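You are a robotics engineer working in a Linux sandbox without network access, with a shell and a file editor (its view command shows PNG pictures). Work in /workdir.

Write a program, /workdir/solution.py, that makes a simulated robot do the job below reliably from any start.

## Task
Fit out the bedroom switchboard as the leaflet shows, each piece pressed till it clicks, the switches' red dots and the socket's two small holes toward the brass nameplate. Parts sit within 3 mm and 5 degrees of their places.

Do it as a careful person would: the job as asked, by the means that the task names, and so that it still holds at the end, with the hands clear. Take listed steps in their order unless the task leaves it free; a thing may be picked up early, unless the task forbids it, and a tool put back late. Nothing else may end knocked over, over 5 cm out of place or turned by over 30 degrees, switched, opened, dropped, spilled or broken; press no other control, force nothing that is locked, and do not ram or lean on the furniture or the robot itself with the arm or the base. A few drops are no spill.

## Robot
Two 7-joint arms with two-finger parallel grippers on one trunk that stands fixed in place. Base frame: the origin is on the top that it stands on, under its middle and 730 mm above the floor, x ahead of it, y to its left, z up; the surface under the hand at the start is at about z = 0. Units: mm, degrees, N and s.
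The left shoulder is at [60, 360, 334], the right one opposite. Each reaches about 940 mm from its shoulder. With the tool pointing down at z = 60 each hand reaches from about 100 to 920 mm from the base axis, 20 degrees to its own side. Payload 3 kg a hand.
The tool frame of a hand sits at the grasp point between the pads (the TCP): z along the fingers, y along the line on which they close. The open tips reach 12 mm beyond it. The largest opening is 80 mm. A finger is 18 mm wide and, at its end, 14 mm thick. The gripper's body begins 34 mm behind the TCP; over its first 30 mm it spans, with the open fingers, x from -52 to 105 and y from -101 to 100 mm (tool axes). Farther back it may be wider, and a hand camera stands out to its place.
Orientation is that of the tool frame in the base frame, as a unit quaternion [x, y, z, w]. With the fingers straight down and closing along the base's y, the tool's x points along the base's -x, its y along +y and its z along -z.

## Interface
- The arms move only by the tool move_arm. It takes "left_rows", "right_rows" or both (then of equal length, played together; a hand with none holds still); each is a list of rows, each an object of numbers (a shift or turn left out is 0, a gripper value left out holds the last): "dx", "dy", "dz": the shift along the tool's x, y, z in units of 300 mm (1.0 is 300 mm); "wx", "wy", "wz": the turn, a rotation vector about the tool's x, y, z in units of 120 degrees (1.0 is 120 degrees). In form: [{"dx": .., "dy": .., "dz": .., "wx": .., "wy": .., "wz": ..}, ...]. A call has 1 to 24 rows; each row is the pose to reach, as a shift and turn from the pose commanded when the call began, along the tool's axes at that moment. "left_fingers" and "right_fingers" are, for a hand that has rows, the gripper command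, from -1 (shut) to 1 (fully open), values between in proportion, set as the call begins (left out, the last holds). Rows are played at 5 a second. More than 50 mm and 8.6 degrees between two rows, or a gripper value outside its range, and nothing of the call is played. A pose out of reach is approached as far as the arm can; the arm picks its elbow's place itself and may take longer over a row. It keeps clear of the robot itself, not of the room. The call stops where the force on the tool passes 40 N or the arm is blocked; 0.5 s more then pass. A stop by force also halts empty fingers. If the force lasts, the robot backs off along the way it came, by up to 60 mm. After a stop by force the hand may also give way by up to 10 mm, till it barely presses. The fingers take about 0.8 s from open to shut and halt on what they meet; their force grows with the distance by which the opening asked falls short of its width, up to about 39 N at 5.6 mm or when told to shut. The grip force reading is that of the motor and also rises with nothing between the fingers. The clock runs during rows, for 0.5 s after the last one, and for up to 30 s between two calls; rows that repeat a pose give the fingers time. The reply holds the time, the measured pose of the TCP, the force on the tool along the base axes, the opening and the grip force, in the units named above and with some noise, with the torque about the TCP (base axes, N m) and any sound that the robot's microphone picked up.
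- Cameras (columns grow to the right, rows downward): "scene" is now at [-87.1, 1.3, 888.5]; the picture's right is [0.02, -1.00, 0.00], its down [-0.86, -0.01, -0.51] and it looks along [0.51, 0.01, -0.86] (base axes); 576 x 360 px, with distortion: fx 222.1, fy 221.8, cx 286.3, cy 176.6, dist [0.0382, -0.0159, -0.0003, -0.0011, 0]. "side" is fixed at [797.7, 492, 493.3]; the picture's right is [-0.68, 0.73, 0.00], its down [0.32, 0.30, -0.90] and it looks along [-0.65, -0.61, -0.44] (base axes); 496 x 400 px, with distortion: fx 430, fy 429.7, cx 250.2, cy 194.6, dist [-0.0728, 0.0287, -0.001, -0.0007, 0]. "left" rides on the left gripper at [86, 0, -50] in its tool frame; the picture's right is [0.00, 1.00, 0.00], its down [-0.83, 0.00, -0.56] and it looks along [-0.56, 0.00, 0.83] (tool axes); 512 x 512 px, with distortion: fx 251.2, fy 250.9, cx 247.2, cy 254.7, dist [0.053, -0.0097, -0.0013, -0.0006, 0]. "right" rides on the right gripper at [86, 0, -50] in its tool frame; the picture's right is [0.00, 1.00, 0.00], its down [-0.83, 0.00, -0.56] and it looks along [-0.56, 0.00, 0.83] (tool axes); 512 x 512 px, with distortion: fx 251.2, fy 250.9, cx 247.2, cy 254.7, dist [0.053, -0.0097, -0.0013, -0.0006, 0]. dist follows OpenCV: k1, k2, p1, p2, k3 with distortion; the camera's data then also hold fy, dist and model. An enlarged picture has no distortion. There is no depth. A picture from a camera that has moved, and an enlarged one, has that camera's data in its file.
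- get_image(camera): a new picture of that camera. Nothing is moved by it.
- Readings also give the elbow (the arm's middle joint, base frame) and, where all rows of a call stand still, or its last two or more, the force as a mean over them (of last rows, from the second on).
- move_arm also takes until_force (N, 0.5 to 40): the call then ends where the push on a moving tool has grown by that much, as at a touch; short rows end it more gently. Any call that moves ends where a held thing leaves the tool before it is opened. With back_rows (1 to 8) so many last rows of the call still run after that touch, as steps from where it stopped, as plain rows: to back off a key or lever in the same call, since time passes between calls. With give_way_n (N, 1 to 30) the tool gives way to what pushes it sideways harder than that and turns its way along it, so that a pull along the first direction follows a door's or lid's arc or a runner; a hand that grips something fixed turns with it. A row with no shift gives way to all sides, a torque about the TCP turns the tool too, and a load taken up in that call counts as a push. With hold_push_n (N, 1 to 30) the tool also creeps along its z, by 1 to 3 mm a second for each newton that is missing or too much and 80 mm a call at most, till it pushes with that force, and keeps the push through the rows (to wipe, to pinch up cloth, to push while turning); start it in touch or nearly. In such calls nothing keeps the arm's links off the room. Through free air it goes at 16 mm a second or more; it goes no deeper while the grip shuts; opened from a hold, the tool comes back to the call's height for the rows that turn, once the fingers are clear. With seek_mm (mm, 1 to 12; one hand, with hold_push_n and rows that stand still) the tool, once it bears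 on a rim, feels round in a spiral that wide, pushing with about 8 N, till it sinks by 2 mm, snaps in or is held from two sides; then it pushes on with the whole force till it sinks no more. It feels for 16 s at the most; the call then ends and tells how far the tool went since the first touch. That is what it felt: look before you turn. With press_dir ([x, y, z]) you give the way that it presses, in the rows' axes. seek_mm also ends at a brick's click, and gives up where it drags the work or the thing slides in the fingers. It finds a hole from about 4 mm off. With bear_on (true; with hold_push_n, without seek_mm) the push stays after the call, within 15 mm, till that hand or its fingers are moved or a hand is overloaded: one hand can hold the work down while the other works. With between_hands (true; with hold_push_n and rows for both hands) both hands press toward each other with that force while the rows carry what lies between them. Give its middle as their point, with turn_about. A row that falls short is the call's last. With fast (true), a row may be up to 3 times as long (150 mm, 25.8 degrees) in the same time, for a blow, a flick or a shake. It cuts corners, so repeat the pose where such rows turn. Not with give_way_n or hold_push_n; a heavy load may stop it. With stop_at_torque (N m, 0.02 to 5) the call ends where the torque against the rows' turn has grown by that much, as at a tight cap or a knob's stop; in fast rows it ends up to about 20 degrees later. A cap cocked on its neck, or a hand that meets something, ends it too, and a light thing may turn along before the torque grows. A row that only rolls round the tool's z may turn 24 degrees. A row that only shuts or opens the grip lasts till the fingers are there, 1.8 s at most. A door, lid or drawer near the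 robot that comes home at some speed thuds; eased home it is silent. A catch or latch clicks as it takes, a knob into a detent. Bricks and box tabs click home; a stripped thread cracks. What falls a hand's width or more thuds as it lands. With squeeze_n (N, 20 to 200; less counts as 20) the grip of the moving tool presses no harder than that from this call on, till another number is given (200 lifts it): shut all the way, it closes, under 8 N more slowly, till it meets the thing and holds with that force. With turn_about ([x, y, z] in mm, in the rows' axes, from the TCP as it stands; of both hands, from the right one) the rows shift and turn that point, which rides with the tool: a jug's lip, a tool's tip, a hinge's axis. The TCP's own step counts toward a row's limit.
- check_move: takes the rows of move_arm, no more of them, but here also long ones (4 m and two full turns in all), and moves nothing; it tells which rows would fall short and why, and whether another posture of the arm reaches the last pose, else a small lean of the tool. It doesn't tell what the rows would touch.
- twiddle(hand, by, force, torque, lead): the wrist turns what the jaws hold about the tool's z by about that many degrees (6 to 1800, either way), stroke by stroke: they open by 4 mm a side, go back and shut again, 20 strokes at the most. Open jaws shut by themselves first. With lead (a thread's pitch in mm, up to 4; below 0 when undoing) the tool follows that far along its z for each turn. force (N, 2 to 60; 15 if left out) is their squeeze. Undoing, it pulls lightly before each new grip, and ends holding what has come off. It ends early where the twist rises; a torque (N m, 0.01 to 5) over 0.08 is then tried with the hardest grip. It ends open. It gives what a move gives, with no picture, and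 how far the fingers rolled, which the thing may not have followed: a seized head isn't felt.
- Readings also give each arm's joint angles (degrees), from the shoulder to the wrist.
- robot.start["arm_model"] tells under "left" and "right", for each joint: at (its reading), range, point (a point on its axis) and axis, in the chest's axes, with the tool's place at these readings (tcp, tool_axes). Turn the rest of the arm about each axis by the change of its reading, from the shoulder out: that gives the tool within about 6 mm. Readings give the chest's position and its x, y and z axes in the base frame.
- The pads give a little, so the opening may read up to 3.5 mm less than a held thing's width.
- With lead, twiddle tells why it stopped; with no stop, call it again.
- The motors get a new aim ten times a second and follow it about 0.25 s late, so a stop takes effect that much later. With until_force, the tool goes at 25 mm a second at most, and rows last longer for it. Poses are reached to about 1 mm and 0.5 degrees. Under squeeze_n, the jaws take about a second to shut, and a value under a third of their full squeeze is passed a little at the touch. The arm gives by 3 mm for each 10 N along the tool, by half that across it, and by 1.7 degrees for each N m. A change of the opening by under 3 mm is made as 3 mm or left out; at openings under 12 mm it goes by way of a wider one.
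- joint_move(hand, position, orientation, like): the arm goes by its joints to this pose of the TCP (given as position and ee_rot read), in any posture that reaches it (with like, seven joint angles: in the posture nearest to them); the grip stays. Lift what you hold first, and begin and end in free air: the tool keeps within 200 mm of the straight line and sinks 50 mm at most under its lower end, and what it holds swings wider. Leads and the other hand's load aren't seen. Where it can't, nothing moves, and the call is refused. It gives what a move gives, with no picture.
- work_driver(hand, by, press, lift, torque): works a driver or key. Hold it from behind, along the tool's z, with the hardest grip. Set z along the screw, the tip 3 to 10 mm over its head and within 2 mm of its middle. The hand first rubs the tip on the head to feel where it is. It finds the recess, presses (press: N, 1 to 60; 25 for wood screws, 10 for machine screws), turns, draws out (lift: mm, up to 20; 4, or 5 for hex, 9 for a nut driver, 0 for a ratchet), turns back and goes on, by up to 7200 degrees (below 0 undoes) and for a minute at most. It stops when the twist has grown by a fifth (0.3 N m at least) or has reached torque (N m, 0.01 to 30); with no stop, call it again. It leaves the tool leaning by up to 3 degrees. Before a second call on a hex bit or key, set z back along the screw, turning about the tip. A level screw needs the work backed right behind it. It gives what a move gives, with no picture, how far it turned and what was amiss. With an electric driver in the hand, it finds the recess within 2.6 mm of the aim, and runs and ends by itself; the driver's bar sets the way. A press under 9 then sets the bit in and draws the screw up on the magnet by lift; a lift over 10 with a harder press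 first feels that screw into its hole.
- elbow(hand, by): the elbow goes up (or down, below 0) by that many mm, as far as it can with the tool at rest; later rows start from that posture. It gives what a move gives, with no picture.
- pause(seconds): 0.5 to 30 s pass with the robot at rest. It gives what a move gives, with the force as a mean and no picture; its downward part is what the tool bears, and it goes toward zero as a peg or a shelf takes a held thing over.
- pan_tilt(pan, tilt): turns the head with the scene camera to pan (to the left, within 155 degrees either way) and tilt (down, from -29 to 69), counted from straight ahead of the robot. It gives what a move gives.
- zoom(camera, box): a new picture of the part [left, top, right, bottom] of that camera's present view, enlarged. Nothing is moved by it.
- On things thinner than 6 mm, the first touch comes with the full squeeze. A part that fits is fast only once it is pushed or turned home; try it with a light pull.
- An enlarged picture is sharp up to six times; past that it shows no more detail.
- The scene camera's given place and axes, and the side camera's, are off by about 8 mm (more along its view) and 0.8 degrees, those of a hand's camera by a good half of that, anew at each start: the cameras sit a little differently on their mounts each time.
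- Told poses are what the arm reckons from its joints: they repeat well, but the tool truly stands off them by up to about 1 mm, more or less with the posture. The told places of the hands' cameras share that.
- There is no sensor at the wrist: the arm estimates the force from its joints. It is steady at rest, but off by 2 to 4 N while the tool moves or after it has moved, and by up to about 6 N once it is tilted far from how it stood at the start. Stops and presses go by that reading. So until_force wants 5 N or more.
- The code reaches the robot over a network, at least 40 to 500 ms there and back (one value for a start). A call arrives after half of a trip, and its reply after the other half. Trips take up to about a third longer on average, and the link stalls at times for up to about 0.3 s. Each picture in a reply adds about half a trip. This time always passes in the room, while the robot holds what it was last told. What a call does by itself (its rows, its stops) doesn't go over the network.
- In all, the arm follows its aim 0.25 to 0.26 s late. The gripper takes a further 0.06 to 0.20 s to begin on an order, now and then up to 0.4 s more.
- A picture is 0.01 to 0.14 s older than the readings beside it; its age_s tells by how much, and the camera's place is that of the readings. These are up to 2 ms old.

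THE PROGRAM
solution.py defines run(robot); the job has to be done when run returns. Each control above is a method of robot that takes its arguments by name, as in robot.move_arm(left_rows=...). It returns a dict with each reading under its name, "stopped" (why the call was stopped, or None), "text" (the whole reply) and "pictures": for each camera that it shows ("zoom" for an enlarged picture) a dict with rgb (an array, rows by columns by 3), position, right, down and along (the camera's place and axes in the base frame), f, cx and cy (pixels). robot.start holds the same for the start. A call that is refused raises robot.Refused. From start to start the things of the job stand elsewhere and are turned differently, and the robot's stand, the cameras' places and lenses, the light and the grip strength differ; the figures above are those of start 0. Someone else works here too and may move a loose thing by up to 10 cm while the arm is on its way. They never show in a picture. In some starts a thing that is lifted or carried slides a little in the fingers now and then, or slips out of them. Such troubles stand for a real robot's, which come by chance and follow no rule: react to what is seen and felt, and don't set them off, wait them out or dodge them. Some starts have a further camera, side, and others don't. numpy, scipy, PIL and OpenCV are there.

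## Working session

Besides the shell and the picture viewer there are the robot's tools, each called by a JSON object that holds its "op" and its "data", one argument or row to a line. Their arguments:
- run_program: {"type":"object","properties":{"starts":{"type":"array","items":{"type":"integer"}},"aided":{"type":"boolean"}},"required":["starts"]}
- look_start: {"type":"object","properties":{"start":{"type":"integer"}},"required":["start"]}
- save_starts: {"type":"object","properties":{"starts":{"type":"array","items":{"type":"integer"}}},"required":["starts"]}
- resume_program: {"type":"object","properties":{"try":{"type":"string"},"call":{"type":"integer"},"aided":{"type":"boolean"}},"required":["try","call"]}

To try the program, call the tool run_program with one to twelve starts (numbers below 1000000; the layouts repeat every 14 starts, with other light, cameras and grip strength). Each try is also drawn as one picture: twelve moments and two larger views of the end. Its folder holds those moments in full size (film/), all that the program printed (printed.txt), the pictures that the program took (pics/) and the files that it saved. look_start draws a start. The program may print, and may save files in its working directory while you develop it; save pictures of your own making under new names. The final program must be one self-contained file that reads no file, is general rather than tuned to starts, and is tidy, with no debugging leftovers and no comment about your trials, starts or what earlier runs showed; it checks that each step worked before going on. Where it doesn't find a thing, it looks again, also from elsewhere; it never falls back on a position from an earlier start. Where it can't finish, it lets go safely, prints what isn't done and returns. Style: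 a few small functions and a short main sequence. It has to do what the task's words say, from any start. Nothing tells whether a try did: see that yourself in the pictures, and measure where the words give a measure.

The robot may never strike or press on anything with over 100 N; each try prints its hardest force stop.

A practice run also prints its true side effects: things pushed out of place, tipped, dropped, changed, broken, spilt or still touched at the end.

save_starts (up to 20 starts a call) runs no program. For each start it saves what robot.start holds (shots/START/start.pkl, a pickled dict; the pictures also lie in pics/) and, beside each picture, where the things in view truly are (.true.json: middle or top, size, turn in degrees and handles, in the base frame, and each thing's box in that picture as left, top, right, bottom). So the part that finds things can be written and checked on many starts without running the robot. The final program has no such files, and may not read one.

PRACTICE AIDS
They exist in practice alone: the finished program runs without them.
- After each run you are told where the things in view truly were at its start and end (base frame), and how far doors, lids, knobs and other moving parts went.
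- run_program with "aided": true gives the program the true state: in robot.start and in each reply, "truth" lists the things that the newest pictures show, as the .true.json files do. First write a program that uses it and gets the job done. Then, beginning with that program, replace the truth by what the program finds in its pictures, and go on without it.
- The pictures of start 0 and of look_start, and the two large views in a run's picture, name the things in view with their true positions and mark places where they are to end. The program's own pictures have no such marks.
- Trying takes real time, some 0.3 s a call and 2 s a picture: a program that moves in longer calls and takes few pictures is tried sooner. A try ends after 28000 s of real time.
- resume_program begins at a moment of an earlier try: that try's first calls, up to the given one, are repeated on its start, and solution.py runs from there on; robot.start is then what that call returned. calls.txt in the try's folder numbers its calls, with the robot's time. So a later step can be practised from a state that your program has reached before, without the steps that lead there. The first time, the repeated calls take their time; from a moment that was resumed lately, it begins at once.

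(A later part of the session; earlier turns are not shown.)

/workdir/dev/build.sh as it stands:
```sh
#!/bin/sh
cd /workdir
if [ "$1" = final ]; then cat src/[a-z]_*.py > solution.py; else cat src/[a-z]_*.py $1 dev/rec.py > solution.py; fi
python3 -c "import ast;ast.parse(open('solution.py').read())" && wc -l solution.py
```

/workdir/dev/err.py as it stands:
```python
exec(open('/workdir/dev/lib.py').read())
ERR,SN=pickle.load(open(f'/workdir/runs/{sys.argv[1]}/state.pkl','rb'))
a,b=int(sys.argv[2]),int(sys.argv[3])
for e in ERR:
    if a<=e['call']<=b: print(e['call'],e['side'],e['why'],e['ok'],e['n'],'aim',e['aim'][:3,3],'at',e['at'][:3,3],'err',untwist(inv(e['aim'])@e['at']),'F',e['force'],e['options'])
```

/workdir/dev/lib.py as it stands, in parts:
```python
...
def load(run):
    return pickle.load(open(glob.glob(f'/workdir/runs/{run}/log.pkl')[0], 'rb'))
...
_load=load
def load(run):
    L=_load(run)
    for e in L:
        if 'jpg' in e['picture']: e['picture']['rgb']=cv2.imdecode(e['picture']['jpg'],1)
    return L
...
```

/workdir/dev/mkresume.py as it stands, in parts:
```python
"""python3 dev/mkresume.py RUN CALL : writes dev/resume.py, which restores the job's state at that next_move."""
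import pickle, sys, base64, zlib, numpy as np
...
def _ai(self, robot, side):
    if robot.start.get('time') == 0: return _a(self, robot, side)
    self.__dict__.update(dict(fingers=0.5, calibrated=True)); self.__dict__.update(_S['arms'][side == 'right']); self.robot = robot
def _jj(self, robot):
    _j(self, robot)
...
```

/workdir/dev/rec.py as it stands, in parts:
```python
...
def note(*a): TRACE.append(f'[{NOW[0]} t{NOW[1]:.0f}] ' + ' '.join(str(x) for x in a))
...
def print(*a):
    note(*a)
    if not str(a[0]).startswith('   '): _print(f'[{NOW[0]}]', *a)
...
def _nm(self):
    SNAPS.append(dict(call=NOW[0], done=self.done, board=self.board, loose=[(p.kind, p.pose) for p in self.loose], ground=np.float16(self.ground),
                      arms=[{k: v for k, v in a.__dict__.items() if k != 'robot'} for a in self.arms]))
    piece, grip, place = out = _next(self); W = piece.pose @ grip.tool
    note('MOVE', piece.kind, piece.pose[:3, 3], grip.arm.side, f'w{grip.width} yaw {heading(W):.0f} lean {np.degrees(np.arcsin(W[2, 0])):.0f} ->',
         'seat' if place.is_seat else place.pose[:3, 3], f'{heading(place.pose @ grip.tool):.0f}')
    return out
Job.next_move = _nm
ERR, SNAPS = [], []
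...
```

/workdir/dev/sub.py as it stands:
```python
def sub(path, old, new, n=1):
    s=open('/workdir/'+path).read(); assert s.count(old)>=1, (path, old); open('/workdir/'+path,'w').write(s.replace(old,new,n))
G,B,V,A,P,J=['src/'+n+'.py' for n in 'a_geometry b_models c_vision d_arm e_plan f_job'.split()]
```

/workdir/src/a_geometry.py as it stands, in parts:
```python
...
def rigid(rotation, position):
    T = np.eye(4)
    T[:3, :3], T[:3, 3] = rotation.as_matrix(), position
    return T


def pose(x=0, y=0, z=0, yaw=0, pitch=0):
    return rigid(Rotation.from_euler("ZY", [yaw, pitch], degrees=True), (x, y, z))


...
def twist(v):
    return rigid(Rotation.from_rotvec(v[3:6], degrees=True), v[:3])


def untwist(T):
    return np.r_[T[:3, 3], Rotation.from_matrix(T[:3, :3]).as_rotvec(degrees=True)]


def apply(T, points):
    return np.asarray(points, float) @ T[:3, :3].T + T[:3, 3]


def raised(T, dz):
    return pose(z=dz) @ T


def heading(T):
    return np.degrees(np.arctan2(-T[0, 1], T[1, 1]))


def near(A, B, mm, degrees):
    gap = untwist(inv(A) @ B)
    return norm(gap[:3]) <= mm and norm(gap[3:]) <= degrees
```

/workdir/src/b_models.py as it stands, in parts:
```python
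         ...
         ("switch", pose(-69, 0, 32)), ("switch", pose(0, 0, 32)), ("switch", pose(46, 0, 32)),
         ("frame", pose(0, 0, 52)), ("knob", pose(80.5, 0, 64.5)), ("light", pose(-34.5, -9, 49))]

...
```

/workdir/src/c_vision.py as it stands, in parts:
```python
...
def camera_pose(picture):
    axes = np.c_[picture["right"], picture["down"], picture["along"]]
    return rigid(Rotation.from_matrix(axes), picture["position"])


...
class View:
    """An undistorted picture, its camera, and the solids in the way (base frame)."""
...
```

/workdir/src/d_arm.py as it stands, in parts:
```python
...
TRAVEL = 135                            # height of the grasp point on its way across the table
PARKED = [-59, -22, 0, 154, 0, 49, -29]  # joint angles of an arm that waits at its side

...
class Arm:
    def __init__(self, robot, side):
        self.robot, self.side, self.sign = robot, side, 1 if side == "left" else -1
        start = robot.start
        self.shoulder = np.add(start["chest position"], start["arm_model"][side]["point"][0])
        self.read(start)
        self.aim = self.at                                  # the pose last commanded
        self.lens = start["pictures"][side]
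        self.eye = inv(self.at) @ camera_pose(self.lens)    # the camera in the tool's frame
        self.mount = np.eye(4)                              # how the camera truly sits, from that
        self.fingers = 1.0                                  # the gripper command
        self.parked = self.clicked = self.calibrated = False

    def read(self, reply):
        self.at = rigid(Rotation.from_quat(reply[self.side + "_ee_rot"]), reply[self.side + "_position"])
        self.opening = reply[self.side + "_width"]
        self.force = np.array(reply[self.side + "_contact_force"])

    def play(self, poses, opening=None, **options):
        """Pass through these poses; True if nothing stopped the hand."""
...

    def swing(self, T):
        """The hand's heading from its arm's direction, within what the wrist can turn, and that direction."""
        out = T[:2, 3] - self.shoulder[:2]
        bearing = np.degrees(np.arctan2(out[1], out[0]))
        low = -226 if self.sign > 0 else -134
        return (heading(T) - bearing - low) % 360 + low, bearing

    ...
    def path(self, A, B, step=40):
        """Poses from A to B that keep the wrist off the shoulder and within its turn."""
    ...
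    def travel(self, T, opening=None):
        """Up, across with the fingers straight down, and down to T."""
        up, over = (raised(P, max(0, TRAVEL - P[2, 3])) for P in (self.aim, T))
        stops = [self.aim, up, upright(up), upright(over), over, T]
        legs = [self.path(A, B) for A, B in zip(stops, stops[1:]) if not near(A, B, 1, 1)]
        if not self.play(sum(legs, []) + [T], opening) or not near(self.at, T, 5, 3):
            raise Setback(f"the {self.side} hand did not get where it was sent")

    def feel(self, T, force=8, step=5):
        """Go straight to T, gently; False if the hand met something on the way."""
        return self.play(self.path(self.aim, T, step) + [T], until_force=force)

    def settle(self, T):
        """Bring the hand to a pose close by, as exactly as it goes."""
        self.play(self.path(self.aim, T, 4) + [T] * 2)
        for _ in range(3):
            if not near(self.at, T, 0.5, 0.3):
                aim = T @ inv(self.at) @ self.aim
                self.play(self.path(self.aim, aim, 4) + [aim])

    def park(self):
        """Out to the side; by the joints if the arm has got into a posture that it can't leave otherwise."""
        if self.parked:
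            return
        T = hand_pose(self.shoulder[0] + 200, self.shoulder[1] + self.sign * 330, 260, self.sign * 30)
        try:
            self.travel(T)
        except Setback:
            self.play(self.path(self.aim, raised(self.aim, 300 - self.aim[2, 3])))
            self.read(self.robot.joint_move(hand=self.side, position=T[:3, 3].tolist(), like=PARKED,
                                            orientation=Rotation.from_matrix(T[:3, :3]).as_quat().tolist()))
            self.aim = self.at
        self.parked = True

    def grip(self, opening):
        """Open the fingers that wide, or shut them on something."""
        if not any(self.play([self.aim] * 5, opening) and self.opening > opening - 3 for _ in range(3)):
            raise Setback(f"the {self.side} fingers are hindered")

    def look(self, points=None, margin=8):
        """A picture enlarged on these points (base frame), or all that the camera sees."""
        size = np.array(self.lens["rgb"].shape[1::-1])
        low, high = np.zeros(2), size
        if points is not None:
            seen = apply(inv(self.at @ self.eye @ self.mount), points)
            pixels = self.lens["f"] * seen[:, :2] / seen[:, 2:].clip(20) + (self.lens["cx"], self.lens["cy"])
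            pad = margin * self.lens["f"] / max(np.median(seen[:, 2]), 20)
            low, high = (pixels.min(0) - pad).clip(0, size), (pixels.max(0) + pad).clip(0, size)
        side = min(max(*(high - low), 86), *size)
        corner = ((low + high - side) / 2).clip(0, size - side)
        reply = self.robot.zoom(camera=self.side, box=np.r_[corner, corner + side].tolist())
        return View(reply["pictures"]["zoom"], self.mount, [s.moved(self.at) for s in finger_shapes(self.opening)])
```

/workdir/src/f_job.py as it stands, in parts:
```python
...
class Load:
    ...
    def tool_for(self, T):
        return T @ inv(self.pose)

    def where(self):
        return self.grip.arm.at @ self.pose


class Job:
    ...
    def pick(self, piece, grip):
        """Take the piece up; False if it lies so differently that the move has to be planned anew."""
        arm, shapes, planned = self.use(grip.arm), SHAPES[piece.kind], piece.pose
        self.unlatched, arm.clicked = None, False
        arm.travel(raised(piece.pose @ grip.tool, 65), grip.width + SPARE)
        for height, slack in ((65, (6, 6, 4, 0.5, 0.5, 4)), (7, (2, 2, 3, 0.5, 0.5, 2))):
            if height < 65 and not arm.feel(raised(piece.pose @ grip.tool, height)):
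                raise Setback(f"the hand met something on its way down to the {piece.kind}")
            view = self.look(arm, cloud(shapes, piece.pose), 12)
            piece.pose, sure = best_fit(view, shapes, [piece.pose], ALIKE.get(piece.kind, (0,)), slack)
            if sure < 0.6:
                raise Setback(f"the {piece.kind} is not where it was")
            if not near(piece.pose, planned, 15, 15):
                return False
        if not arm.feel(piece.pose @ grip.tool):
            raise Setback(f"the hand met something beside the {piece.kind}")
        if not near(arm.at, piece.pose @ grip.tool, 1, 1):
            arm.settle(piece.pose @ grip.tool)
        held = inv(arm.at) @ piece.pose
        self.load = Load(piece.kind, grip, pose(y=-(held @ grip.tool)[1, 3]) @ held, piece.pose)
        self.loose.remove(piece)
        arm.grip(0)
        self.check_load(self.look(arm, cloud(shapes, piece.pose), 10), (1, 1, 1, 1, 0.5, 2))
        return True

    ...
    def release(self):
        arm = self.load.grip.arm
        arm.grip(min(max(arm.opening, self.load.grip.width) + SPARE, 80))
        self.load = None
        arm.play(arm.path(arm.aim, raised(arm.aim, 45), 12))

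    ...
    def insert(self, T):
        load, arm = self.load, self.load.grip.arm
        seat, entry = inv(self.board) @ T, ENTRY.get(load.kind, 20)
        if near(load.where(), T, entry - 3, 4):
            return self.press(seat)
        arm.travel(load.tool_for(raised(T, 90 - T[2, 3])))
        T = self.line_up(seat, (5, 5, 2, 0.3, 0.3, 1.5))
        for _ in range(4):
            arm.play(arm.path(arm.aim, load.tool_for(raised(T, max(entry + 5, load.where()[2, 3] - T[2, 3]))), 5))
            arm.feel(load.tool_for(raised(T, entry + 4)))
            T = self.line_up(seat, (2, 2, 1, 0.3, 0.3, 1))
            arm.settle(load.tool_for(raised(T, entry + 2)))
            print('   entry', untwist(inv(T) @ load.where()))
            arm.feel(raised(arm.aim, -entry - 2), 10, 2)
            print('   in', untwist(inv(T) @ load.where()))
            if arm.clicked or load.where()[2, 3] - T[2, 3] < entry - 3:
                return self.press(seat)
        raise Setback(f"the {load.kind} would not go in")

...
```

View /workdir/pics/a.png

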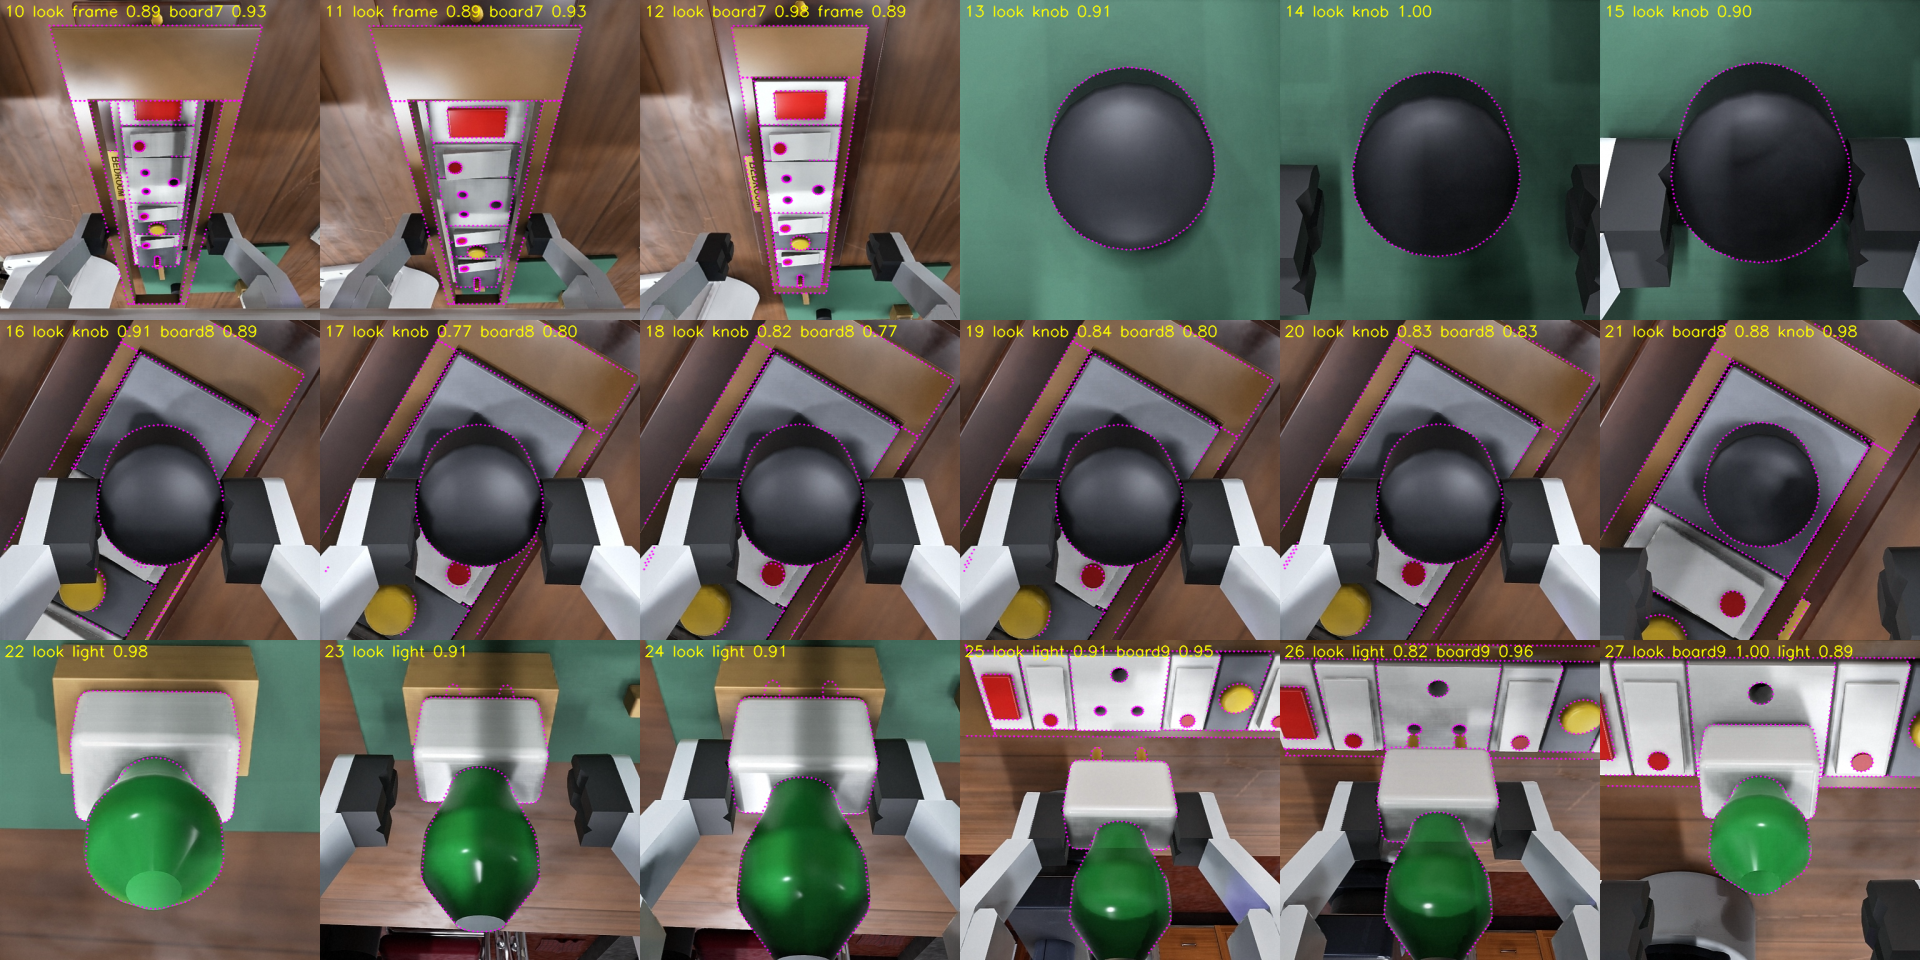

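View /workdir/runs/014_start0/film.png

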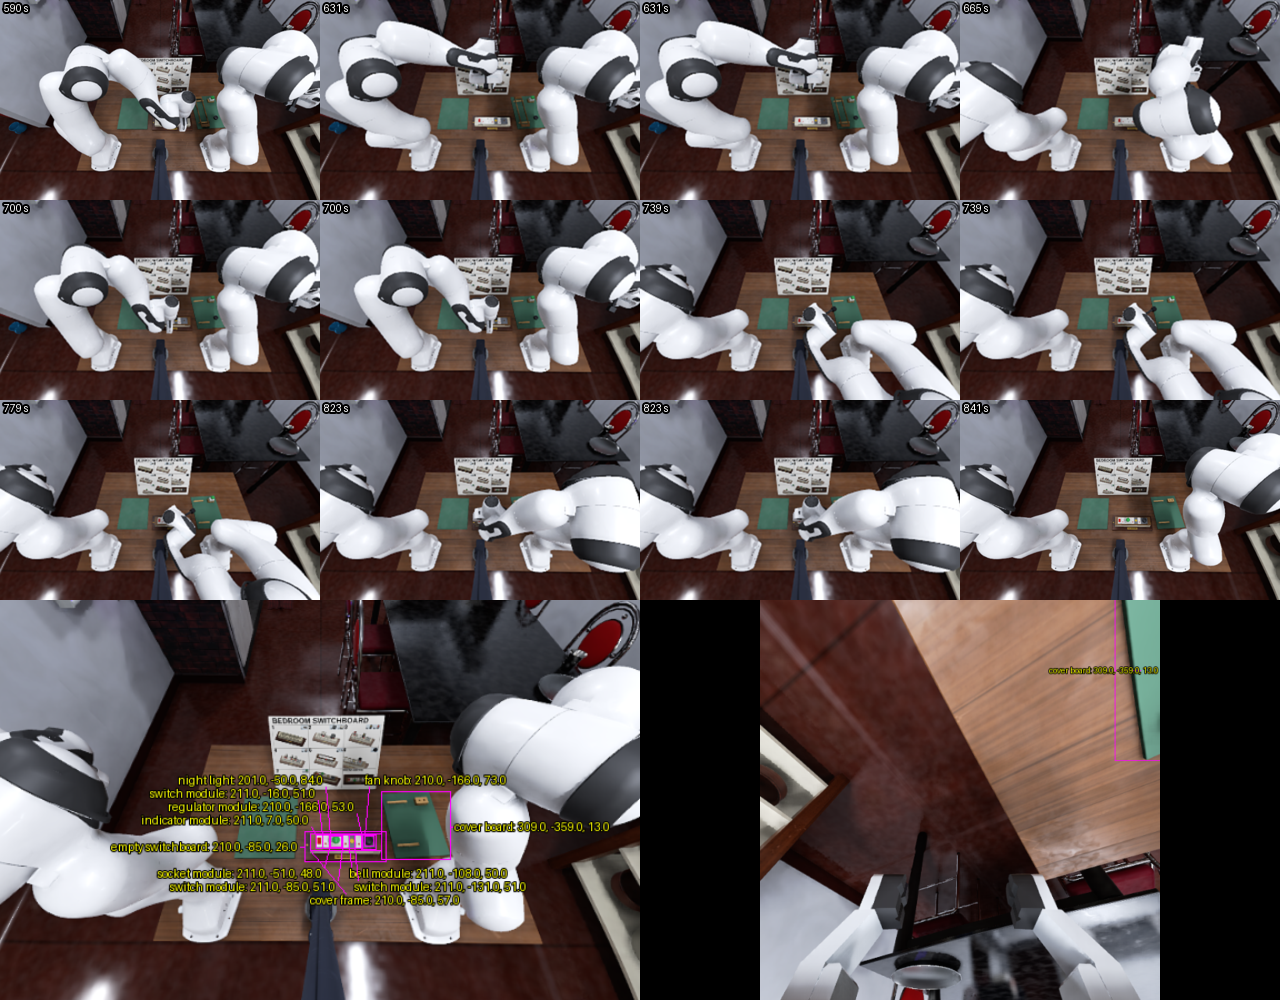

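```bash
cd /workdir && python3 - <<'E'
exec(open('/workdir/dev/lib.py').read())
L=load('014_start0'); ERR,SN=pickle.load(open('runs/014_start0/state.pkl','rb'))
eye={a['side']:a['eye'] for a in SN[0]['arms']}
print(eye['right'])
for i,e in enumerate(L):
    if i>6: print(i,e['side'],e['why'],untwist(inv(e['at'])@camera_pose(e['picture'])@inv(eye[e['side']])),e['picture'].get('age_s'))
print(L[10]['picture'].keys())
E
```

```text
[[ -0.    -0.83  -0.56  85.5 ]
 [  1.    -0.    -0.    -0.33]
 [ -0.    -0.56   0.83 -50.56]
 [  0.     0.     0.     1.  ]]
7 left pick/look [ 1.02 -0.9  -0.35  0.08 -0.21 -0.03] 0.086
8 left pick/look [ 1.07 -0.84 -0.1   0.13 -0.12  0.04] 0.091
9 left pick/look [ 0.97 -0.83  0.22  0.13 -0.11  0.08] 0.096
10 left line_up/look [ 0.69  0.23 -0.02  0.11  0.07  0.04] 0.087
11 left line_up/look [ 0.9   0.24 -0.13  0.08 -0.03 -0.01] 0.094
12 left press/look [ 0.78  0.46  0.1   0.12 -0.1   0.01] 0.089
13 right pick/look [ 0.17 -0.1  -0.22  0.01 -0.04 -0.05] 0.098
14 right pick/look [ 0.16  0.1  -0.48  0.02  0.05 -0.06] 0.1
15 right pick/look [ 0.05  0.   -0.33  0.02  0.04 -0.06] 0.079
16 right line_up/look [ 1.36  0.21  0.42  0.02 -0.1  -0.06] 0.084
17 right line_up/look [ 1.35 -0.11  0.27  0.01 -0.05 -0.08] 0.097
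18 right line_up/look [ 1.53  0.16  0.3  -0.07 -0.01 -0.02] 0.081
19 right line_up/look [ 1.29  0.09  0.03 -0.03 -0.14 -0.06] 0.084
20 right line_up/look [ 1.27 -0.23  0.41 -0.07 -0.15 -0.06] 0.091
21 right press/look [ 1.26  0.32  0.18 -0.12 -0.09 -0.  ] 0.099
22 right pick/look [ 0.06  0.12  0.09 -0.02  0.04 -0.03] 0.075
23 right pick/look [-0.05 -0.06 -0.07 -0.05  0.01 -0.02] 0.093
24 right pick/look [ 0.14 -0.01  0.02 -0.05 -0.   -0.04] 0.094
25 right line_up/look [ 1.57  0.8  -0.22  0.03 -0.15 -0.12] 0.072
26 right line_up/look [ 1.44  0.88 -0.09 -0.   -0.08 -0.15] 0.099
27 right press/look [ 1.58  0.46 -0.1   0.06 -0.03 -0.11] 0.09
dict_keys(['position', 'right', 'down', 'along', 'f', 'cx', 'cy', 'age_s', 'jpg', 'rgb'])
```

```bash
cd /workdir && python3 - <<'E'
exec(open('/workdir/dev/lib.py').read())
for r in ('010_start0','010_start1','010_start6','010_start10'):
    L=_load(r)
    for side in ('left','right'):
        E=[e for e in L if e['side']==side]
        A=np.vstack([np.c_[e['at'][:3,:3],np.eye(3)] for e in E]); b=np.concatenate([np.array(e['picture']['position'])-e['at'][:3,3] for e in E])
        x=np.linalg.lstsq(A,b,rcond=None)[0]; res=(b-A@x).reshape(-1,3)
        print(r,side,len(E),'eye',x[:3],'d',x[3:],'res sd',res.std(0),'max',abs(res).max(0))
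        if r=='010_start0' and side=='left':
            for e,q in list(zip(E,res))[:60:2]: print('   ',e['why'],e['at'][:3,3],round(heading(e['at'])),q)
E
```

```text
010_start0 left 72 eye [ 86.22  -0.09 -50.64] d [0.58 0.44 0.11] res sd [0.26 0.26 0.17] max [0.98 0.56 0.48]
    find_board/lookout [369.5 -29.8 250. ] 0 [0.11 0.24 0.15]
    run/calibrate [339.3 -86.4 199.7] 0 [ 0.06  0.21 -0.13]
    run/calibrate [261.  -83.1 149.7] -115 [-0.3   0.27 -0.05]
    find_board/lookout [370.1 -29.6 250.2] 0 [-0.19  0.23  0.15]
    survey/search [369.4 290.6 250.4] 0 [ 0.17 -0.47 -0.03]
    survey/search [369.4 290.6 250.4] 0 [ 0.17 -0.47 -0.03]
    survey/search [369.4 290.6 250.4] 0 [ 0.17 -0.47 -0.03]
    survey/search [369.4 290.6 250.4] 0 [ 0.17 -0.47 -0.03]
    survey/lookout [369.2 290.3 250.2] 0 [-0.08 -0.56  0.1 ]
    run/pick [292.2 155.5 105.5] 179 [ 0.1   0.03 -0.16]
    run/pick [295.1 156.3  42.6] 180 [ 0.3  -0.13 -0.06]
    insert/line_up [ 206.5 -163.4   88.2] 0 [-0.17  0.26 -0.06]
    run/pick [378.5 245.  105.6] -90 [ 0.29 -0.18  0.12]
    run/pick [380.8 246.   41.6] -90 [-0.01  0.09  0.3 ]
    insert/line_up [209.5   9.8  87.7] -90 [0.24 0.14 0.14]
    run/pick [343.8 -59.9  99.9] -1 [-0.08  0.38 -0.05]
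    run/pick [344.8 -58.2  33.7] -2 [-0.02 -0.07  0.13]
    insert/line_up [ 209.  -107.8   89.9] -91 [-0.21  0.14 -0.04]
    run/pick [378.2 165.1 108.2] -90 [ 0.2   0.13 -0.04]
    run/pick [380.6 165.3  42. ] -90 [-0.13  0.13  0.11]
    insert/line_up [210.1 -15.8  90.7] -90 [-0.19  0.11  0.34]
    run/pick [344.7 -60.2  98.5] -1 [ 0.13 -0.12  0.09]
    run/pick [346.2 -60.   34.4] -2 [-0.03  0.24  0.01]
    insert/line_up [210.3 -85.7  89.3] -91 [ 0.04 -0.12 -0.09]
    run/pick [344.5 -60.2  97.2] -91 [0.81 0.39 0.2 ]
    run/pick [345.4 -58.8  34. ] -92 [-0.07 -0.16  0.19]
    insert/line_up [ 210.2 -130.5   88.1] -91 [-0.25  0.14  0.06]
    find_board/lookout [369.9 -29.1 250.5] 0 [ 0.08  0.15 -0.48]
    survey/lookout [368.4 291.5 249.4] 0 [ 0.19 -0.2   0.12]
    survey/lookout [368.4 290.7 249.1] 0 [-0.09 -0.15  0.14]
010_start0 right 62 eye [ 86.11  -0.11 -50.19] d [ 0.63 -0.53  0.39] res sd [0.23 0.34 0.16] max [0.52 1.17 0.35]
010_start1 left 37 eye [ 86.19  -0.13 -50.29] d [-0.28  0.75  0.46] res sd [0.16 0.28 0.17] max [0.38 0.49 0.46]
010_start1 right 31 eye [ 86.28   0.02 -50.24] d [0.82 0.57 0.34] res sd [0.16 0.34 0.14] max [0.37 0.94 0.32]
010_start6 left 57 eye [ 86.23  -0.11 -50.82] d [ 0.76 -0.36  0.02] res sd [0.27 0.38 0.24] max [1.11 1.03 0.51]
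010_start6 right 44 eye [ 86.08  -0.05 -49.63] d [-0.08 -1.14  1.01] res sd [0.16 0.26 0.15] max [0.51 0.58 0.3 ]
010_start10 left 57 eye [ 85.99  -0.23 -49.42] d [ 0.97 -0.37  1.37] res sd [0.21 0.38 0.14] max [0.71 0.89 0.37]
010_start10 right 39 eye [ 86.04  -0.01 -49.92] d [-0.27 -1.1   0.65] res sd [0.27 0.35 0.17] max [0.6  0.66 0.46]
```

```bash
cd /workdir && python3 - <<'E'
exec(open('/workdir/dev/sub.py').read())
sub(A,'''        self.read(start)
''','''        self.offset = np.eye(4)                             # from the told tool pose to where the camera puts it
        self.read(start)
''')
sub(A,'''        self.eye = inv(self.at) @ camera_pose(self.lens)    # the camera in the tool's frame
''','''        self.eye = inv(self.at) @ camera_pose(self.lens)    # the camera in the tool's frame
        self.eye[:3, 3] = CAMERA
''')
sub(A,'''        self.at = rigid(Rotation.from_quat(reply[self.side + "_ee_rot"]), reply[self.side + "_position"])
''','''        self.at = self.offset @ rigid(Rotation.from_quat(reply[self.side + "_ee_rot"]), reply[self.side + "_position"])
''')
sub(A,'''        return View(reply["pictures"]["zoom"], self.mount,''','''        print('   zoomkeys', [k for k in reply if 'position' in k])
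        if self.side + "_position" in reply: self.read(reply)
        picture = reply["pictures"]["zoom"]
        shift = pose(*picture["position"] - apply(self.at, CAMERA))
        self.offset, self.at, self.aim = shift @ self.offset, shift @ self.at, shift @ self.aim
        return View(picture, self.mount,''')
sub(A,'PARKED =','CAMERA = (86, 0, -50)                   # a hand camera\'s place in the tool\'s frame\nPARKED =')
sub('dev/mkresume.py','''self.robot = robot''','''self.robot = robot
    if 'offset' not in self.__dict__: self.offset = np.eye(4); self.eye[:3, 3] = CAMERA''')
E
python3 dev/mkresume.py 010_start0 313 False && dev/build.sh dev/resume.py
```

```text
[(61, 0), (81, 1), (113, 2), (143, 3), (162, 3), (194, 4), (222, 5), (237, 5), (262, 6), (282, 6), (313, 7), (345, 7), (373, 7), (402, 7)]
1111 solution.py
```

{"op": "resume_program", "data": {
  "try": "010_start0",
  "call": 313,
  "aided": true
}}

```text
start 0: the program ran to its end; ended at 827 s after 107 calls; force stops 0; side effects: none; picture: runs/015_start0/film.png
truly, at the start (base frame, mm): empty switchboard middle [210.0, -84.0, 26.0], turned -91.0 degrees; indicator module middle [380.0, 245.0, 26.0], turned -90.0 degrees; bell module middle [210.0, 205.0, 26.0], turned -90.0 degrees; socket module middle [295.0, 255.0, 24.0], turned -90.0 degrees; regulator module middle [295.0, 155.0, 29.0], turned -90.0 degrees; switch module middle [210.0, 275.0, 27.0], turned -90.0 degrees; switch module middle [210.0, 135.0, 27.0], turned 90.0 degrees; switch module middle [380.0, 165.0, 27.0], turned -90.0 degrees; cover frame middle [306.0, -314.0, 21.0], turned 4.0 degrees; fan knob middle [253.0, -414.0, 17.0], turned -86.0 degrees; night light middle [398.0, -403.0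, 45.0], turned -86.0 degrees; switchboard leaflet middle [557.0, -19.0, 133.0], turned -89.0 degrees; cover board middle [309.0, -359.0, 13.0], turned -86.0 degrees; module board middle [295.0, 205.0, 4.0], turned -90.0 degrees
truly, at the end (base frame, mm): empty switchboard middle [210.0, -85.0, 26.0], turned -90.0 degrees; indicator module middle [210.0, 7.0, 50.0], turned -90.0 degrees; bell module middle [210.0, -108.0, 50.0], turned 90.0 degrees; socket module middle [210.0, -50.0, 48.0], turned -90.0 degrees; regulator module middle [210.0, -165.0, 53.0], turned 90.0 degrees; switch module middle [210.0, -131.0, 51.0], turned -90.0 degrees; switch module middle [210.0, -85.0, 51.0], turned -90.0 degrees; switch module middle [210.0, -16.0, 51.0], turned -90.0 degrees; cover frame middle [210.0, -85.0, 57.0], turned 90.0 degrees; fan knob middle [210.0, -165.0, 73.0], turned 35.0 degrees; night light middle [201.0, -50.0, 83.0], turned 90.0 degrees; cover board middle [309.0, -359.0, 13.0], turned -86.0 degrees
[107] Done: 10
[107] views 25 sim 826s real 484s cpu 54s
```

```bash
cd /workdir; grep -m1 zoomkeys runs/015_start0/trace.txt; grep -v zoomkeys runs/015_start0/trace.txt | cut -c1-170
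```

```text
[7 t606]    zoomkeys []
[8 t606]   v1 survey/find_board board7 sure 0.92 moved [ 0.1  0.2 -0.1  0.1  0.1 -0.1] at [209.4 -83.7   0.2] -90.7
[8 t606]   v1 survey/find_board board7 sure 0.62 moved [ 0.2  0.2 -0.1  0.1  0.  -0.1] at [209.4 -83.7   0.3] 89.3
[16 t655] MOVE frame [ 304.6 -314.3   16.1] left w60 yaw -175 lean 0 -> seat -91
[20 t679]   v7 pick/look frame sure 0.94 moved [ 1.9  0.9 -0.1 -0.   0.  -1.2] at [ 306.5 -313.3   16. ] 3.9
[22 t683]   v8 pick/look frame sure 0.95 moved [ 0.1  0.1  0.  -0.   0.1 -0. ] at [ 306.6 -313.2   16.1] 3.8
[25 t687]   v9 pick/look frame sure 0.95 moved [-0.2 -0.5  0.2  0.2 -0.1 -0.1] at [ 306.3 -313.    16.1] 3.9
[27 t692]   v10 line_up/look frame sure 0.90 moved [ 0.1  0.1  0.5 -0.1  0.2 -0. ] at [208.8 -83.5  89.3] 89.3
[27 t692]   v10 line_up/look board7 sure 0.92 moved [-0.8 -0.9 -0.   0.1 -0.  -0. ] at [210.2 -84.5  -0. ] -90.8
[30 t695]   v11 line_up/look frame sure 0.90 moved [-0.  -0.1 -0.1  0.  -0.1  0. ] at [210.4 -84.2  68.5] 89.2
[30 t695]   v11 line_up/look board7 sure 0.91 moved [-0.3  0.1  0.   0.   0.   0. ] at [210.  -84.9  -0. ] -90.7
[31 t697]    entry [-0.1  0.1 13.6  0.2 -0.1 -0. ]
[32 t700]    in [ 0.1  0.1  1.2 -0.2  0.  -0. ]
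[33 t701]    press 0.9 [-2.   2.4  8.2] False
[34 t702]    press 0.5 [-3.6  5.6 16.3] False
[35 t704]     stopped:  | heard: snap [210.6, -56.9, 65.5] [-4.6, 7.8, 19.5] 59.0
[35 t704]    press 0.1 [-4.6  7.8 19.5] True
[39 t709]   v12 press/look board7 sure 0.96 moved [ 0.3 -0.5  0.1  0.  -0.   0.1] at [210.5 -84.6   0.1] -90.7
[39 t709]   v12 press/look frame sure 0.88 moved [-0.2  0.1 -0.6 -0.2 -0.2 -0.1] at [210.4 -84.5  51.4] 89.2
[39 t709]    seated [ 0.1  0.2 -0.6 -0.2  0.1 -0.1] 0.8832684824902723
[39 t709] MOVE knob [ 253.4 -414.3    7.4] right w29.7 yaw 1 lean 30 -> seat 119
[43 t720]   v13 pick/look knob sure 0.91 moved [-0.3  1.5  0.5  0.   0.   0.1] at [ 253.1 -412.7    7.9] 0.7
[45 t725]   v14 pick/look knob sure 1.00 moved [ 0.3 -0.2 -0.1 -0.  -0.  -0.1] at [ 253.4 -413.     7.8] 0.6
[52 t734]   v15 pick/look knob sure 0.89 moved [ 1.   0.5  0.6 -0.2  0.1 -0.2] at [ 252.5 -412.7    7.8] 0.7
[55 t742]   v16 line_up/look knob sure 0.93 moved [ 0.   0.2 -0.2 -0.  -0.1 -0. ] at [ 211.  -164.8   91.5] 119.3
[55 t742]   v16 line_up/look board8 sure 0.91 moved [-0.1  0.6  0.3  0.1  0.   1.1] at [208.3 -85.1   0.3] -89.6
[58 t745]   v17 line_up/look knob sure 0.76 moved [-0.1 -0.1 -0.1  0.  -0.2  0. ] at [ 211.1 -164.7   79.9] 120.3
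[58 t745]   v17 line_up/look knob sure 0.78 moved [ 0.8 -0.2 -0.1  0.  -2.8 -0. ] at [ 211.1 -164.7   80.1] 120.4
[58 t745]   v17 line_up/look board8 sure 0.83 moved [-0.  -0.3  0.   0.   0.1 -0. ] at [208.6 -85.1   0.2] -89.6
[62 t752]    entry [-0.9  1.  12.9  0.3  0.1 -0.2]
[63 t754]     stopped: row 5 (right hand): TOUCH | heard: None [206.0, -160.4, 88.3] [1.0, 0.9, -0.1] 29.5
[63 t754]    in [-0.6  0.7  6.8  0.3  0.1 -0.2]
[64 t755]    press 5.8 [0.5 0.4 1.4] False
[65 t756]    press 3.6 [-0.3  0.2 -0.1] False
[66 t758]    press 1.7 [ 1.  -0.9  0.7] False
[67 t759]    press 0.4 [ 0.2 -0.8  4.1] False
[68 t760]    press 0.2 [-0.9 -2.4 12.3] False
[69 t762]    press 0.0 [-2.  -3.5 20.1] False
[70 t763]     stopped:  | heard: snap [206.4, -160.6, 80.4] [-2.8, -4.3, 21.0] 29.5
[70 t763]    press -1.1 [-2.8 -4.3 21. ] True
[74 t768]   v18 press/look board8 sure 0.85 moved [ 0.4  0.5 -0.1  0.   0.  -0.1] at [208.1 -85.    0.1] -89.7
[74 t768]   v18 press/look knob sure 1.00 moved [-0.2 -0.7 -1.8 -0.   0.   0. ] at [ 208.6 -166.1   63. ] 120.3
[74 t768]    seated [-0.5  0.5 -1.8  0.  -0.   0. ] 1.0
[74 t768] MOVE light [ 398.  -401.6   10.8] right w36.2 yaw 5 lean 0 -> seat -180
[77 t775]   v19 pick/look light sure 0.98 moved [-0.3 -0.7 -0.   0.  -0.   0.2] at [ 397.8 -402.3   10.8] 95.0
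[79 t779]   v20 pick/look light sure 0.92 moved [ 0.   0.1  0.2  0.1 -0.  -0.1] at [ 397.8 -402.2   11. ] 94.9
[86 t787]   v21 pick/look light sure 0.89 moved [ 0.5  0.6 -0.1  0.4 -0.2 -0.8] at [ 397.5 -401.6   11. ] 95.8
[89 t796]   v22 line_up/look light sure 0.89 moved [ 0.1 -0.1 -0.2  0.1 -0.7 -0. ] at [199.1 -49.7  91.2] -89.5
[89 t796]   v22 line_up/look board9 sure 0.96 moved [ 1.   2.4 -0.   0.   0.1  0.5] at [210.7 -85.9   0. ] -89.2
[92 t799]   v23 line_up/look light sure 0.81 moved [ 0.1 -0.1  0.1  0.  -0.4 -0. ] at [200.9 -50.4  69.6] -88.9
[92 t799]   v23 line_up/look board9 sure 0.97 moved [-0.1  0.1  0.4  0.   0.1 -0. ] at [210.8 -85.8   0.4] -89.2
[96 t805]    entry [-0.7 -0.4 16.8  0.2  0.1  0.4]
[97 t807]     stopped: row 8 (right hand): TOUCH | heard: None [198.8, -50.3, 89.8] [-0.5, -1.0, -0.5] 35.3
[97 t807]    in [-0.4 -1.1  4.9 -0.   0.1  0.2]
[98 t809]    press 4.9 [-1.1 -2.6  6.8] False
[99 t810]    press 4.0 [-3.9 -6.4 16.4] False
[100 t811]    press 1.7 [-3.6 -5.5 15. ] False
[101 t813]     stopped:  | heard: snap [199.2, -49.6, 85.2] [-4.7, -4.2, 19.2] 35.3
[101 t813]    press 0.3 [-4.7 -4.2 19.2] True
[105 t818]   v24 press/look board9 sure 0.99 moved [ 0.  -0.6 -0.   0.   0.   0.2] at [210.3 -85.8   0.3] -89.0
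[105 t818]   v24 press/look light sure 0.88 moved [-0.3  0.4  0.2 -0.1 -0.  -0.1] at [200.7 -51.1  49.6] -89.1
[105 t818]    seated [-0.4 -0.3  0.2  0.  -0.1 -0.1] 0.8775510204081632
[107 t826] Done: 10
[107 t826] views 25 sim 826s real 484s cpu 54s
```

```bash
cd /workdir && python3 dev/err.py 015_start0 44 63 | cut -c1-200; python3 dev/err.py 015_start0 78 97 | cut -c1-200
```

```text
44 right pick/feel True 13 aim [ 258.49 -412.67   32.29] at [ 260.31 -412.1    32.08] err [-1.69  0.55 -0.74 -0.18 -0.2   0.08] F [1.9 0.4 2.5] {'until_force': 8}
46 right pick/feel True 3 aim [ 258.8  -412.92   25.19] at [ 260.08 -412.2    25.48] err [-0.97  0.71 -0.89 -0.12 -0.19 -0.02] F [1.6 0.4 0.3] {'until_force': 8}
47 right pick/settle True 3 aim [ 258.8  -412.92   25.19] at [ 260.08 -412.3    25.48] err [-0.97  0.61 -0.89 -0.12 -0.19 -0.02] F [1.6 0.4 0.3] {}
48 right pick/settle True 2 aim [ 257.51 -413.55   24.91] at [ 259.28 -412.1    25.38] err [-1.3   1.44 -1.3  -0.25 -0.38 -0.05] F [ 3.2 -0.4 -0.4] {}
49 right pick/settle True 2 aim [ 257.03 -414.38   24.73] at [ 258.58 -413.1    24.48] err [-1.48  1.27 -0.58 -0.26 -0.09 -0.04] F [1.9 1.3 1.3] {}
50 right pick/settle True 2 aim [ 257.25 -414.21   25.43] at [ 258.18 -413.3    25.28] err [-0.9   0.9  -0.34 -0.38 -0.28 -0.06] F [1.8 1.5 1.2] {}
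51 right grip/<genexpr> True 5 aim [ 257.25 -414.21   25.43] at [ 258.38 -413.4    25.28] err [-1.07  0.8  -0.44 -0.38 -0.28 -0.06] F [1.6 1.5 0.3] {}
54 right insert/travel True 32 aim [ 207.23 -159.7   107.54] at [ 209.08 -159.6   108.48] err [ 1.17 -1.67 -0.41  0.35 -0.23  0.22] F [ 0.4 -1.5  0.3] {}
56 right advance/insert True 1 aim [ 206.86 -160.15  108.79] at [ 208.49 -159.34  109.83] err [ 0.62 -1.81 -0.84  0.18 -0.39  0.37] F [ 0.5 -0.7 -0.3] {}
57 right insert/feel True 4 aim [ 206.86 -160.15   96.11] at [ 208.39 -159.24   97.43] err [ 0.65 -1.78 -1.15  0.26 -0.28  0.29] F [ 0.5  0.2 -0.2] {'until_force': 8}
59 right insert/settle True 3 aim [ 207.05 -160.19   94.07] at [ 208.71 -159.74   94.97] err [ 0.84 -1.65 -0.56  0.04 -0.08  0.27] F [-0.1 -0.1  1.6] {}
60 right insert/settle True 2 aim [ 205.4  -160.64   93.17] at [ 207.71 -159.84   93.87] err [ 0.77 -2.39 -0.37  0.08 -0.15  0.54] F [ 0.3 -0.3  0.7] {}
61 right insert/settle True 2 aim [ 204.76 -161.     93.38] at [ 206.61 -159.84   93.87] err [ 0.21 -2.18 -0.47  0.41 -0.18  0.35] F [ 0.8 -0.6 -0.8] {}
62 right insert/settle True 2 aim [ 205.2  -161.33   93.58] at [ 206.81 -161.34   94.97] err [ 1.41 -1.37 -0.8   0.03 -0.12  0.41] F [ 0.4 -0.7 -0.8] {}
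63 right insert/feel False 7 aim [ 206.91 -160.94   88.87] at [ 206.91 -160.94   88.87] err [ 0.  0. -0. -0.  0. -0.] F [ 1.   0.9 -0.1] {'until_force': 10}
78 right pick/feel True 13 aim [ 397.74 -402.2    53.8 ] at [ 398.77 -400.93   54.16] err [-1.14  1.16 -0.37 -0.08 -0.09 -0.01] F [2.  0.7 0.7] {'until_force': 8}
80 right pick/feel True 3 aim [ 397.76 -402.16   47.02] at [ 398.87 -400.93   47.36] err [-1.22  1.13 -0.34  0.06 -0.06 -0.1 ] F [1.9 0.3 2.3] {'until_force': 8}
81 right pick/settle True 3 aim [ 397.76 -402.16   47.02] at [ 398.77 -400.93   47.36] err [-1.12  1.14 -0.34  0.06 -0.06 -0.1 ] F [2.  0.3 2.4] {}
82 right pick/settle True 2 aim [ 396.74 -403.39   46.68] at [ 397.67 -401.83   47.46] err [-1.06  1.47 -0.79  0.12 -0.12 -0.2 ] F [1.3 0.2 1.5] {}
83 right pick/settle True 2 aim [ 396.82 -403.72   46.23] at [ 397.87 -402.93   46.66] err [-1.11  0.7  -0.43  0.18 -0.19 -0.3 ] F [ 2.7 -1.6  2.6] {}
84 right pick/settle True 2 aim [ 396.71 -402.95   46.59] at [ 397.67 -401.63   47.46] err [-1.06  1.23 -0.88  0.24 -0.25 -0.4 ] F [ 1.8 -1.   4. ] {}
85 right grip/<genexpr> True 5 aim [ 396.71 -402.95   46.59] at [ 398.07 -401.83   47.46] err [-1.45  1.   -0.88 -0.24  0.31 -0.4 ] F [ 1.3 -0.9  2.4] {}
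88 right insert/travel True 31 aim [198.77 -49.8  126.38] at [198.55 -49.56 127.34] err [-0.22 -0.23 -0.96  0.18 -0.19 -0.17] F [ 0.  -1.2  2.3] {}
90 right advance/insert True 1 aim [201.03 -50.95 127.31] at [201.   -50.25 128.32] err [-0.01 -0.68 -1.01  0.16  0.04 -0.34] F [ 0.8 -0.1  1. ] {}
91 right insert/feel True 6 aim [201.03 -50.95 104.21] at [200.6  -50.15 105.42] err [-0.41 -0.78 -1.22  0.16  0.04 -0.34] F [ 1.2 -1.2  3. ] {'until_force': 8}
93 right insert/settle True 3 aim [201.   -51.05 102.67] at [200.71 -50.22 103.94] err [-0.28 -0.83 -1.28  0.12  0.19 -0.35] F [0.4 0.1 2.1] {}
94 right insert/settle True 2 aim [201.29 -51.9  101.4 ] at [201.41 -51.52 102.64] err [ 0.13 -0.37 -1.25  0.23 -0.31 -0.13] F [-0.5 -0.7  1.1] {}
95 right insert/settle True 2 aim [200.9  -51.44 101.43] at [201.41 -51.52 102.54] err [ 0.53  0.09 -1.1  -0.12 -0.13  0.08] F [0.1 0.7 1.1] {}
96 right insert/settle True 2 aim [200.5  -50.97 101.56] at [200.51 -50.42 102.44] err [ 0.03 -0.55 -0.89  0.    0.06 -0.27] F [0.6 0.7 0.7] {}
97 right insert/feel False 10 aim [199.91 -50.72  90.54] at [199.91 -50.72  90.54] err [ 0.  0.  0. -0.  0.  0.] F [-0.5 -1.  -0.5] {'until_force': 10}
```

```bash
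cd /workdir && python3 - <<'E'
exec(open('/workdir/dev/sub.py').read())
sub(A,'''        print('   zoomkeys', [k for k in reply if 'position' in k])
        if self.side + "_position" in reply: self.read(reply)
''','')
s=open('/workdir/'+A).read()
a=s.index('    def feel('); b=s.index('    def park(')
sub(A,s[a:b],'''    def feel(self, T, force=8, step=5):
        """Go straight to T, gently; False if the hand met something on the way."""
        return self.glide(self.path(self.aim, T, step) + [T], until_force=force)

    def settle(self, T):
        """Bring the hand to a pose close by, as exactly as it goes."""
        self.glide(self.path(self.aim, T, 4) + [T] * 2)
        for _ in range(4):
            if not near(self.at, T, 0.6, 0.3):
                self.glide([self.aim @ twist(untwist(inv(self.at) @ T) / 2)] * 2)

    def seek(self):
        """Feel round in a small spiral for the hole below."""
        self.glide([self.aim] * 2, hold_push_n=8, seek_mm=3, press_dir=(-self.aim[2, :3]).tolist())

''')
sub(A,'''    def swing(self''','''    def glide(self, poses, opening=None, **options):
        """The same with nothing to push against, so that the next move makes up for the arm's sag."""
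        free = self.play(poses, opening, **options)
        self.aim = pose(*(self.at - self.aim)[:3, 3]) @ self.aim
        return free

    def swing(self''')
sub(A,'if not self.play(sum(legs, []) + [T], opening) or not near(self.at, T, 5, 3):','if not self.glide(sum(legs, []) + [T], opening) or not near(self.at, T, 12, 3):')
sub(J,'''        if not near(arm.at, piece.pose @ grip.tool, 1, 1):''','''        if not near(arm.at, piece.pose @ grip.tool, 1.2, 1):''')
sub(J,'''        arm.play(arm.path(arm.aim, raised(arm.aim, 45), 12))''','''        arm.glide(arm.path(arm.aim, raised(arm.aim, 45), 12))''')
sub(J,'''            arm.play(arm.path(arm.aim, load.tool_for(raised(T, max(''','''            arm.glide(arm.path(arm.aim, load.tool_for(raised(T, max(''')
sub(J,'''            if arm.clicked or load.where()[2, 3] - T[2, 3] < entry - 3:
                return''','''            if not arm.clicked and load.where()[2, 3] - T[2, 3] > entry - 3:
                arm.seek()
                print('   sought', untwist(inv(T) @ load.where()), arm.force)
            if arm.clicked or load.where()[2, 3] - T[2, 3] < entry - 3:
                return''')
sub(B,'pose(80.5, 0, 64.5)','pose(80.5, 0, 64)')
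sub('dev/rec.py',"            return out\n        return call","            if 'seek_mm' in k or name == 'joint_move' or 'out of reach' in out['text']: note('    TEXT', [l for l in out['text'].split('\\n') if not l.startswith(('left_', 'right_', 'chest', 'time'))], out.get('left_joint angles'), out.get('right_joint angles'))\n            return out\n        return call")
E
cat > dev/off.py <<'E'
_lu = Job.line_up
_seen = set()
def _off(self, seat, slack):
    T = _lu(self, seat, slack)
    if slack[0] < 3 and self.done not in _seen:
        _seen.add(self.done); return T @ pose(1.6, -1.7)
    return T
Job.line_up = _off
E
python3 dev/mkresume.py 010_start0 313 False && dev/build.sh "dev/resume.py dev/off.py"
```

```text
[(61, 0), (81, 1), (113, 2), (143, 3), (162, 3), (194, 4), (222, 5), (237, 5), (262, 6), (282, 6), (313, 7), (345, 7), (373, 7), (402, 7)]
1130 solution.py
```

{"op": "resume_program", "data": {
  "try": "010_start0",
  "call": 313,
  "aided": true
}}

```text
start 0: the program ran to its end; ended at 827 s after 99 calls; force stops 0; side effects: none; picture: runs/016_start0/film.png
truly, at the start (base frame, mm): empty switchboard middle [210.0, -84.0, 26.0], turned -91.0 degrees; indicator module middle [380.0, 245.0, 26.0], turned -90.0 degrees; bell module middle [210.0, 205.0, 26.0], turned -90.0 degrees; socket module middle [295.0, 255.0, 24.0], turned -90.0 degrees; regulator module middle [295.0, 155.0, 29.0], turned -90.0 degrees; switch module middle [210.0, 275.0, 27.0], turned -90.0 degrees; switch module middle [210.0, 135.0, 27.0], turned 90.0 degrees; switch module middle [380.0, 165.0, 27.0], turned -90.0 degrees; cover frame middle [306.0, -314.0, 21.0], turned 4.0 degrees; fan knob middle [253.0, -414.0, 17.0], turned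 -86.0 degrees; night light middle [398.0, -403.0, 45.0], turned -86.0 degrees; switchboard leaflet middle [557.0, -19.0, 133.0], turned -89.0 degrees; cover board middle [309.0, -359.0, 13.0], turned -86.0 degrees; module board middle [295.0, 205.0, 4.0], turned -90.0 degrees
truly, at the end (base frame, mm): empty switchboard middle [211.0, -85.0, 26.0], turned -90.0 degrees; indicator module middle [211.0, 7.0, 50.0], turned -90.0 degrees; bell module middle [211.0, -108.0, 50.0], turned 90.0 degrees; socket module middle [211.0, -51.0, 48.0], turned -90.0 degrees; regulator module middle [210.0, -166.0, 53.0], turned 90.0 degrees; switch module middle [211.0, -131.0, 51.0], turned -91.0 degrees; switch module middle [211.0, -85.0, 51.0], turned -90.0 degrees; switch module middle [211.0, -16.0, 51.0], turned -90.0 degrees; cover frame middle [211.0, -85.0, 57.0], turned 90.0 degrees; fan knob middle [210.0, -166.0, 73.0], turned 64.0 degrees; night light middle [201.0, -50.0, 84.0], turned 90.0 degrees; cover board middle [309.0, -359.0, 13.0], turned -86.0 degrees
[99] Done: 10
[99] views 25 sim 826s real 524s cpu 55s
```

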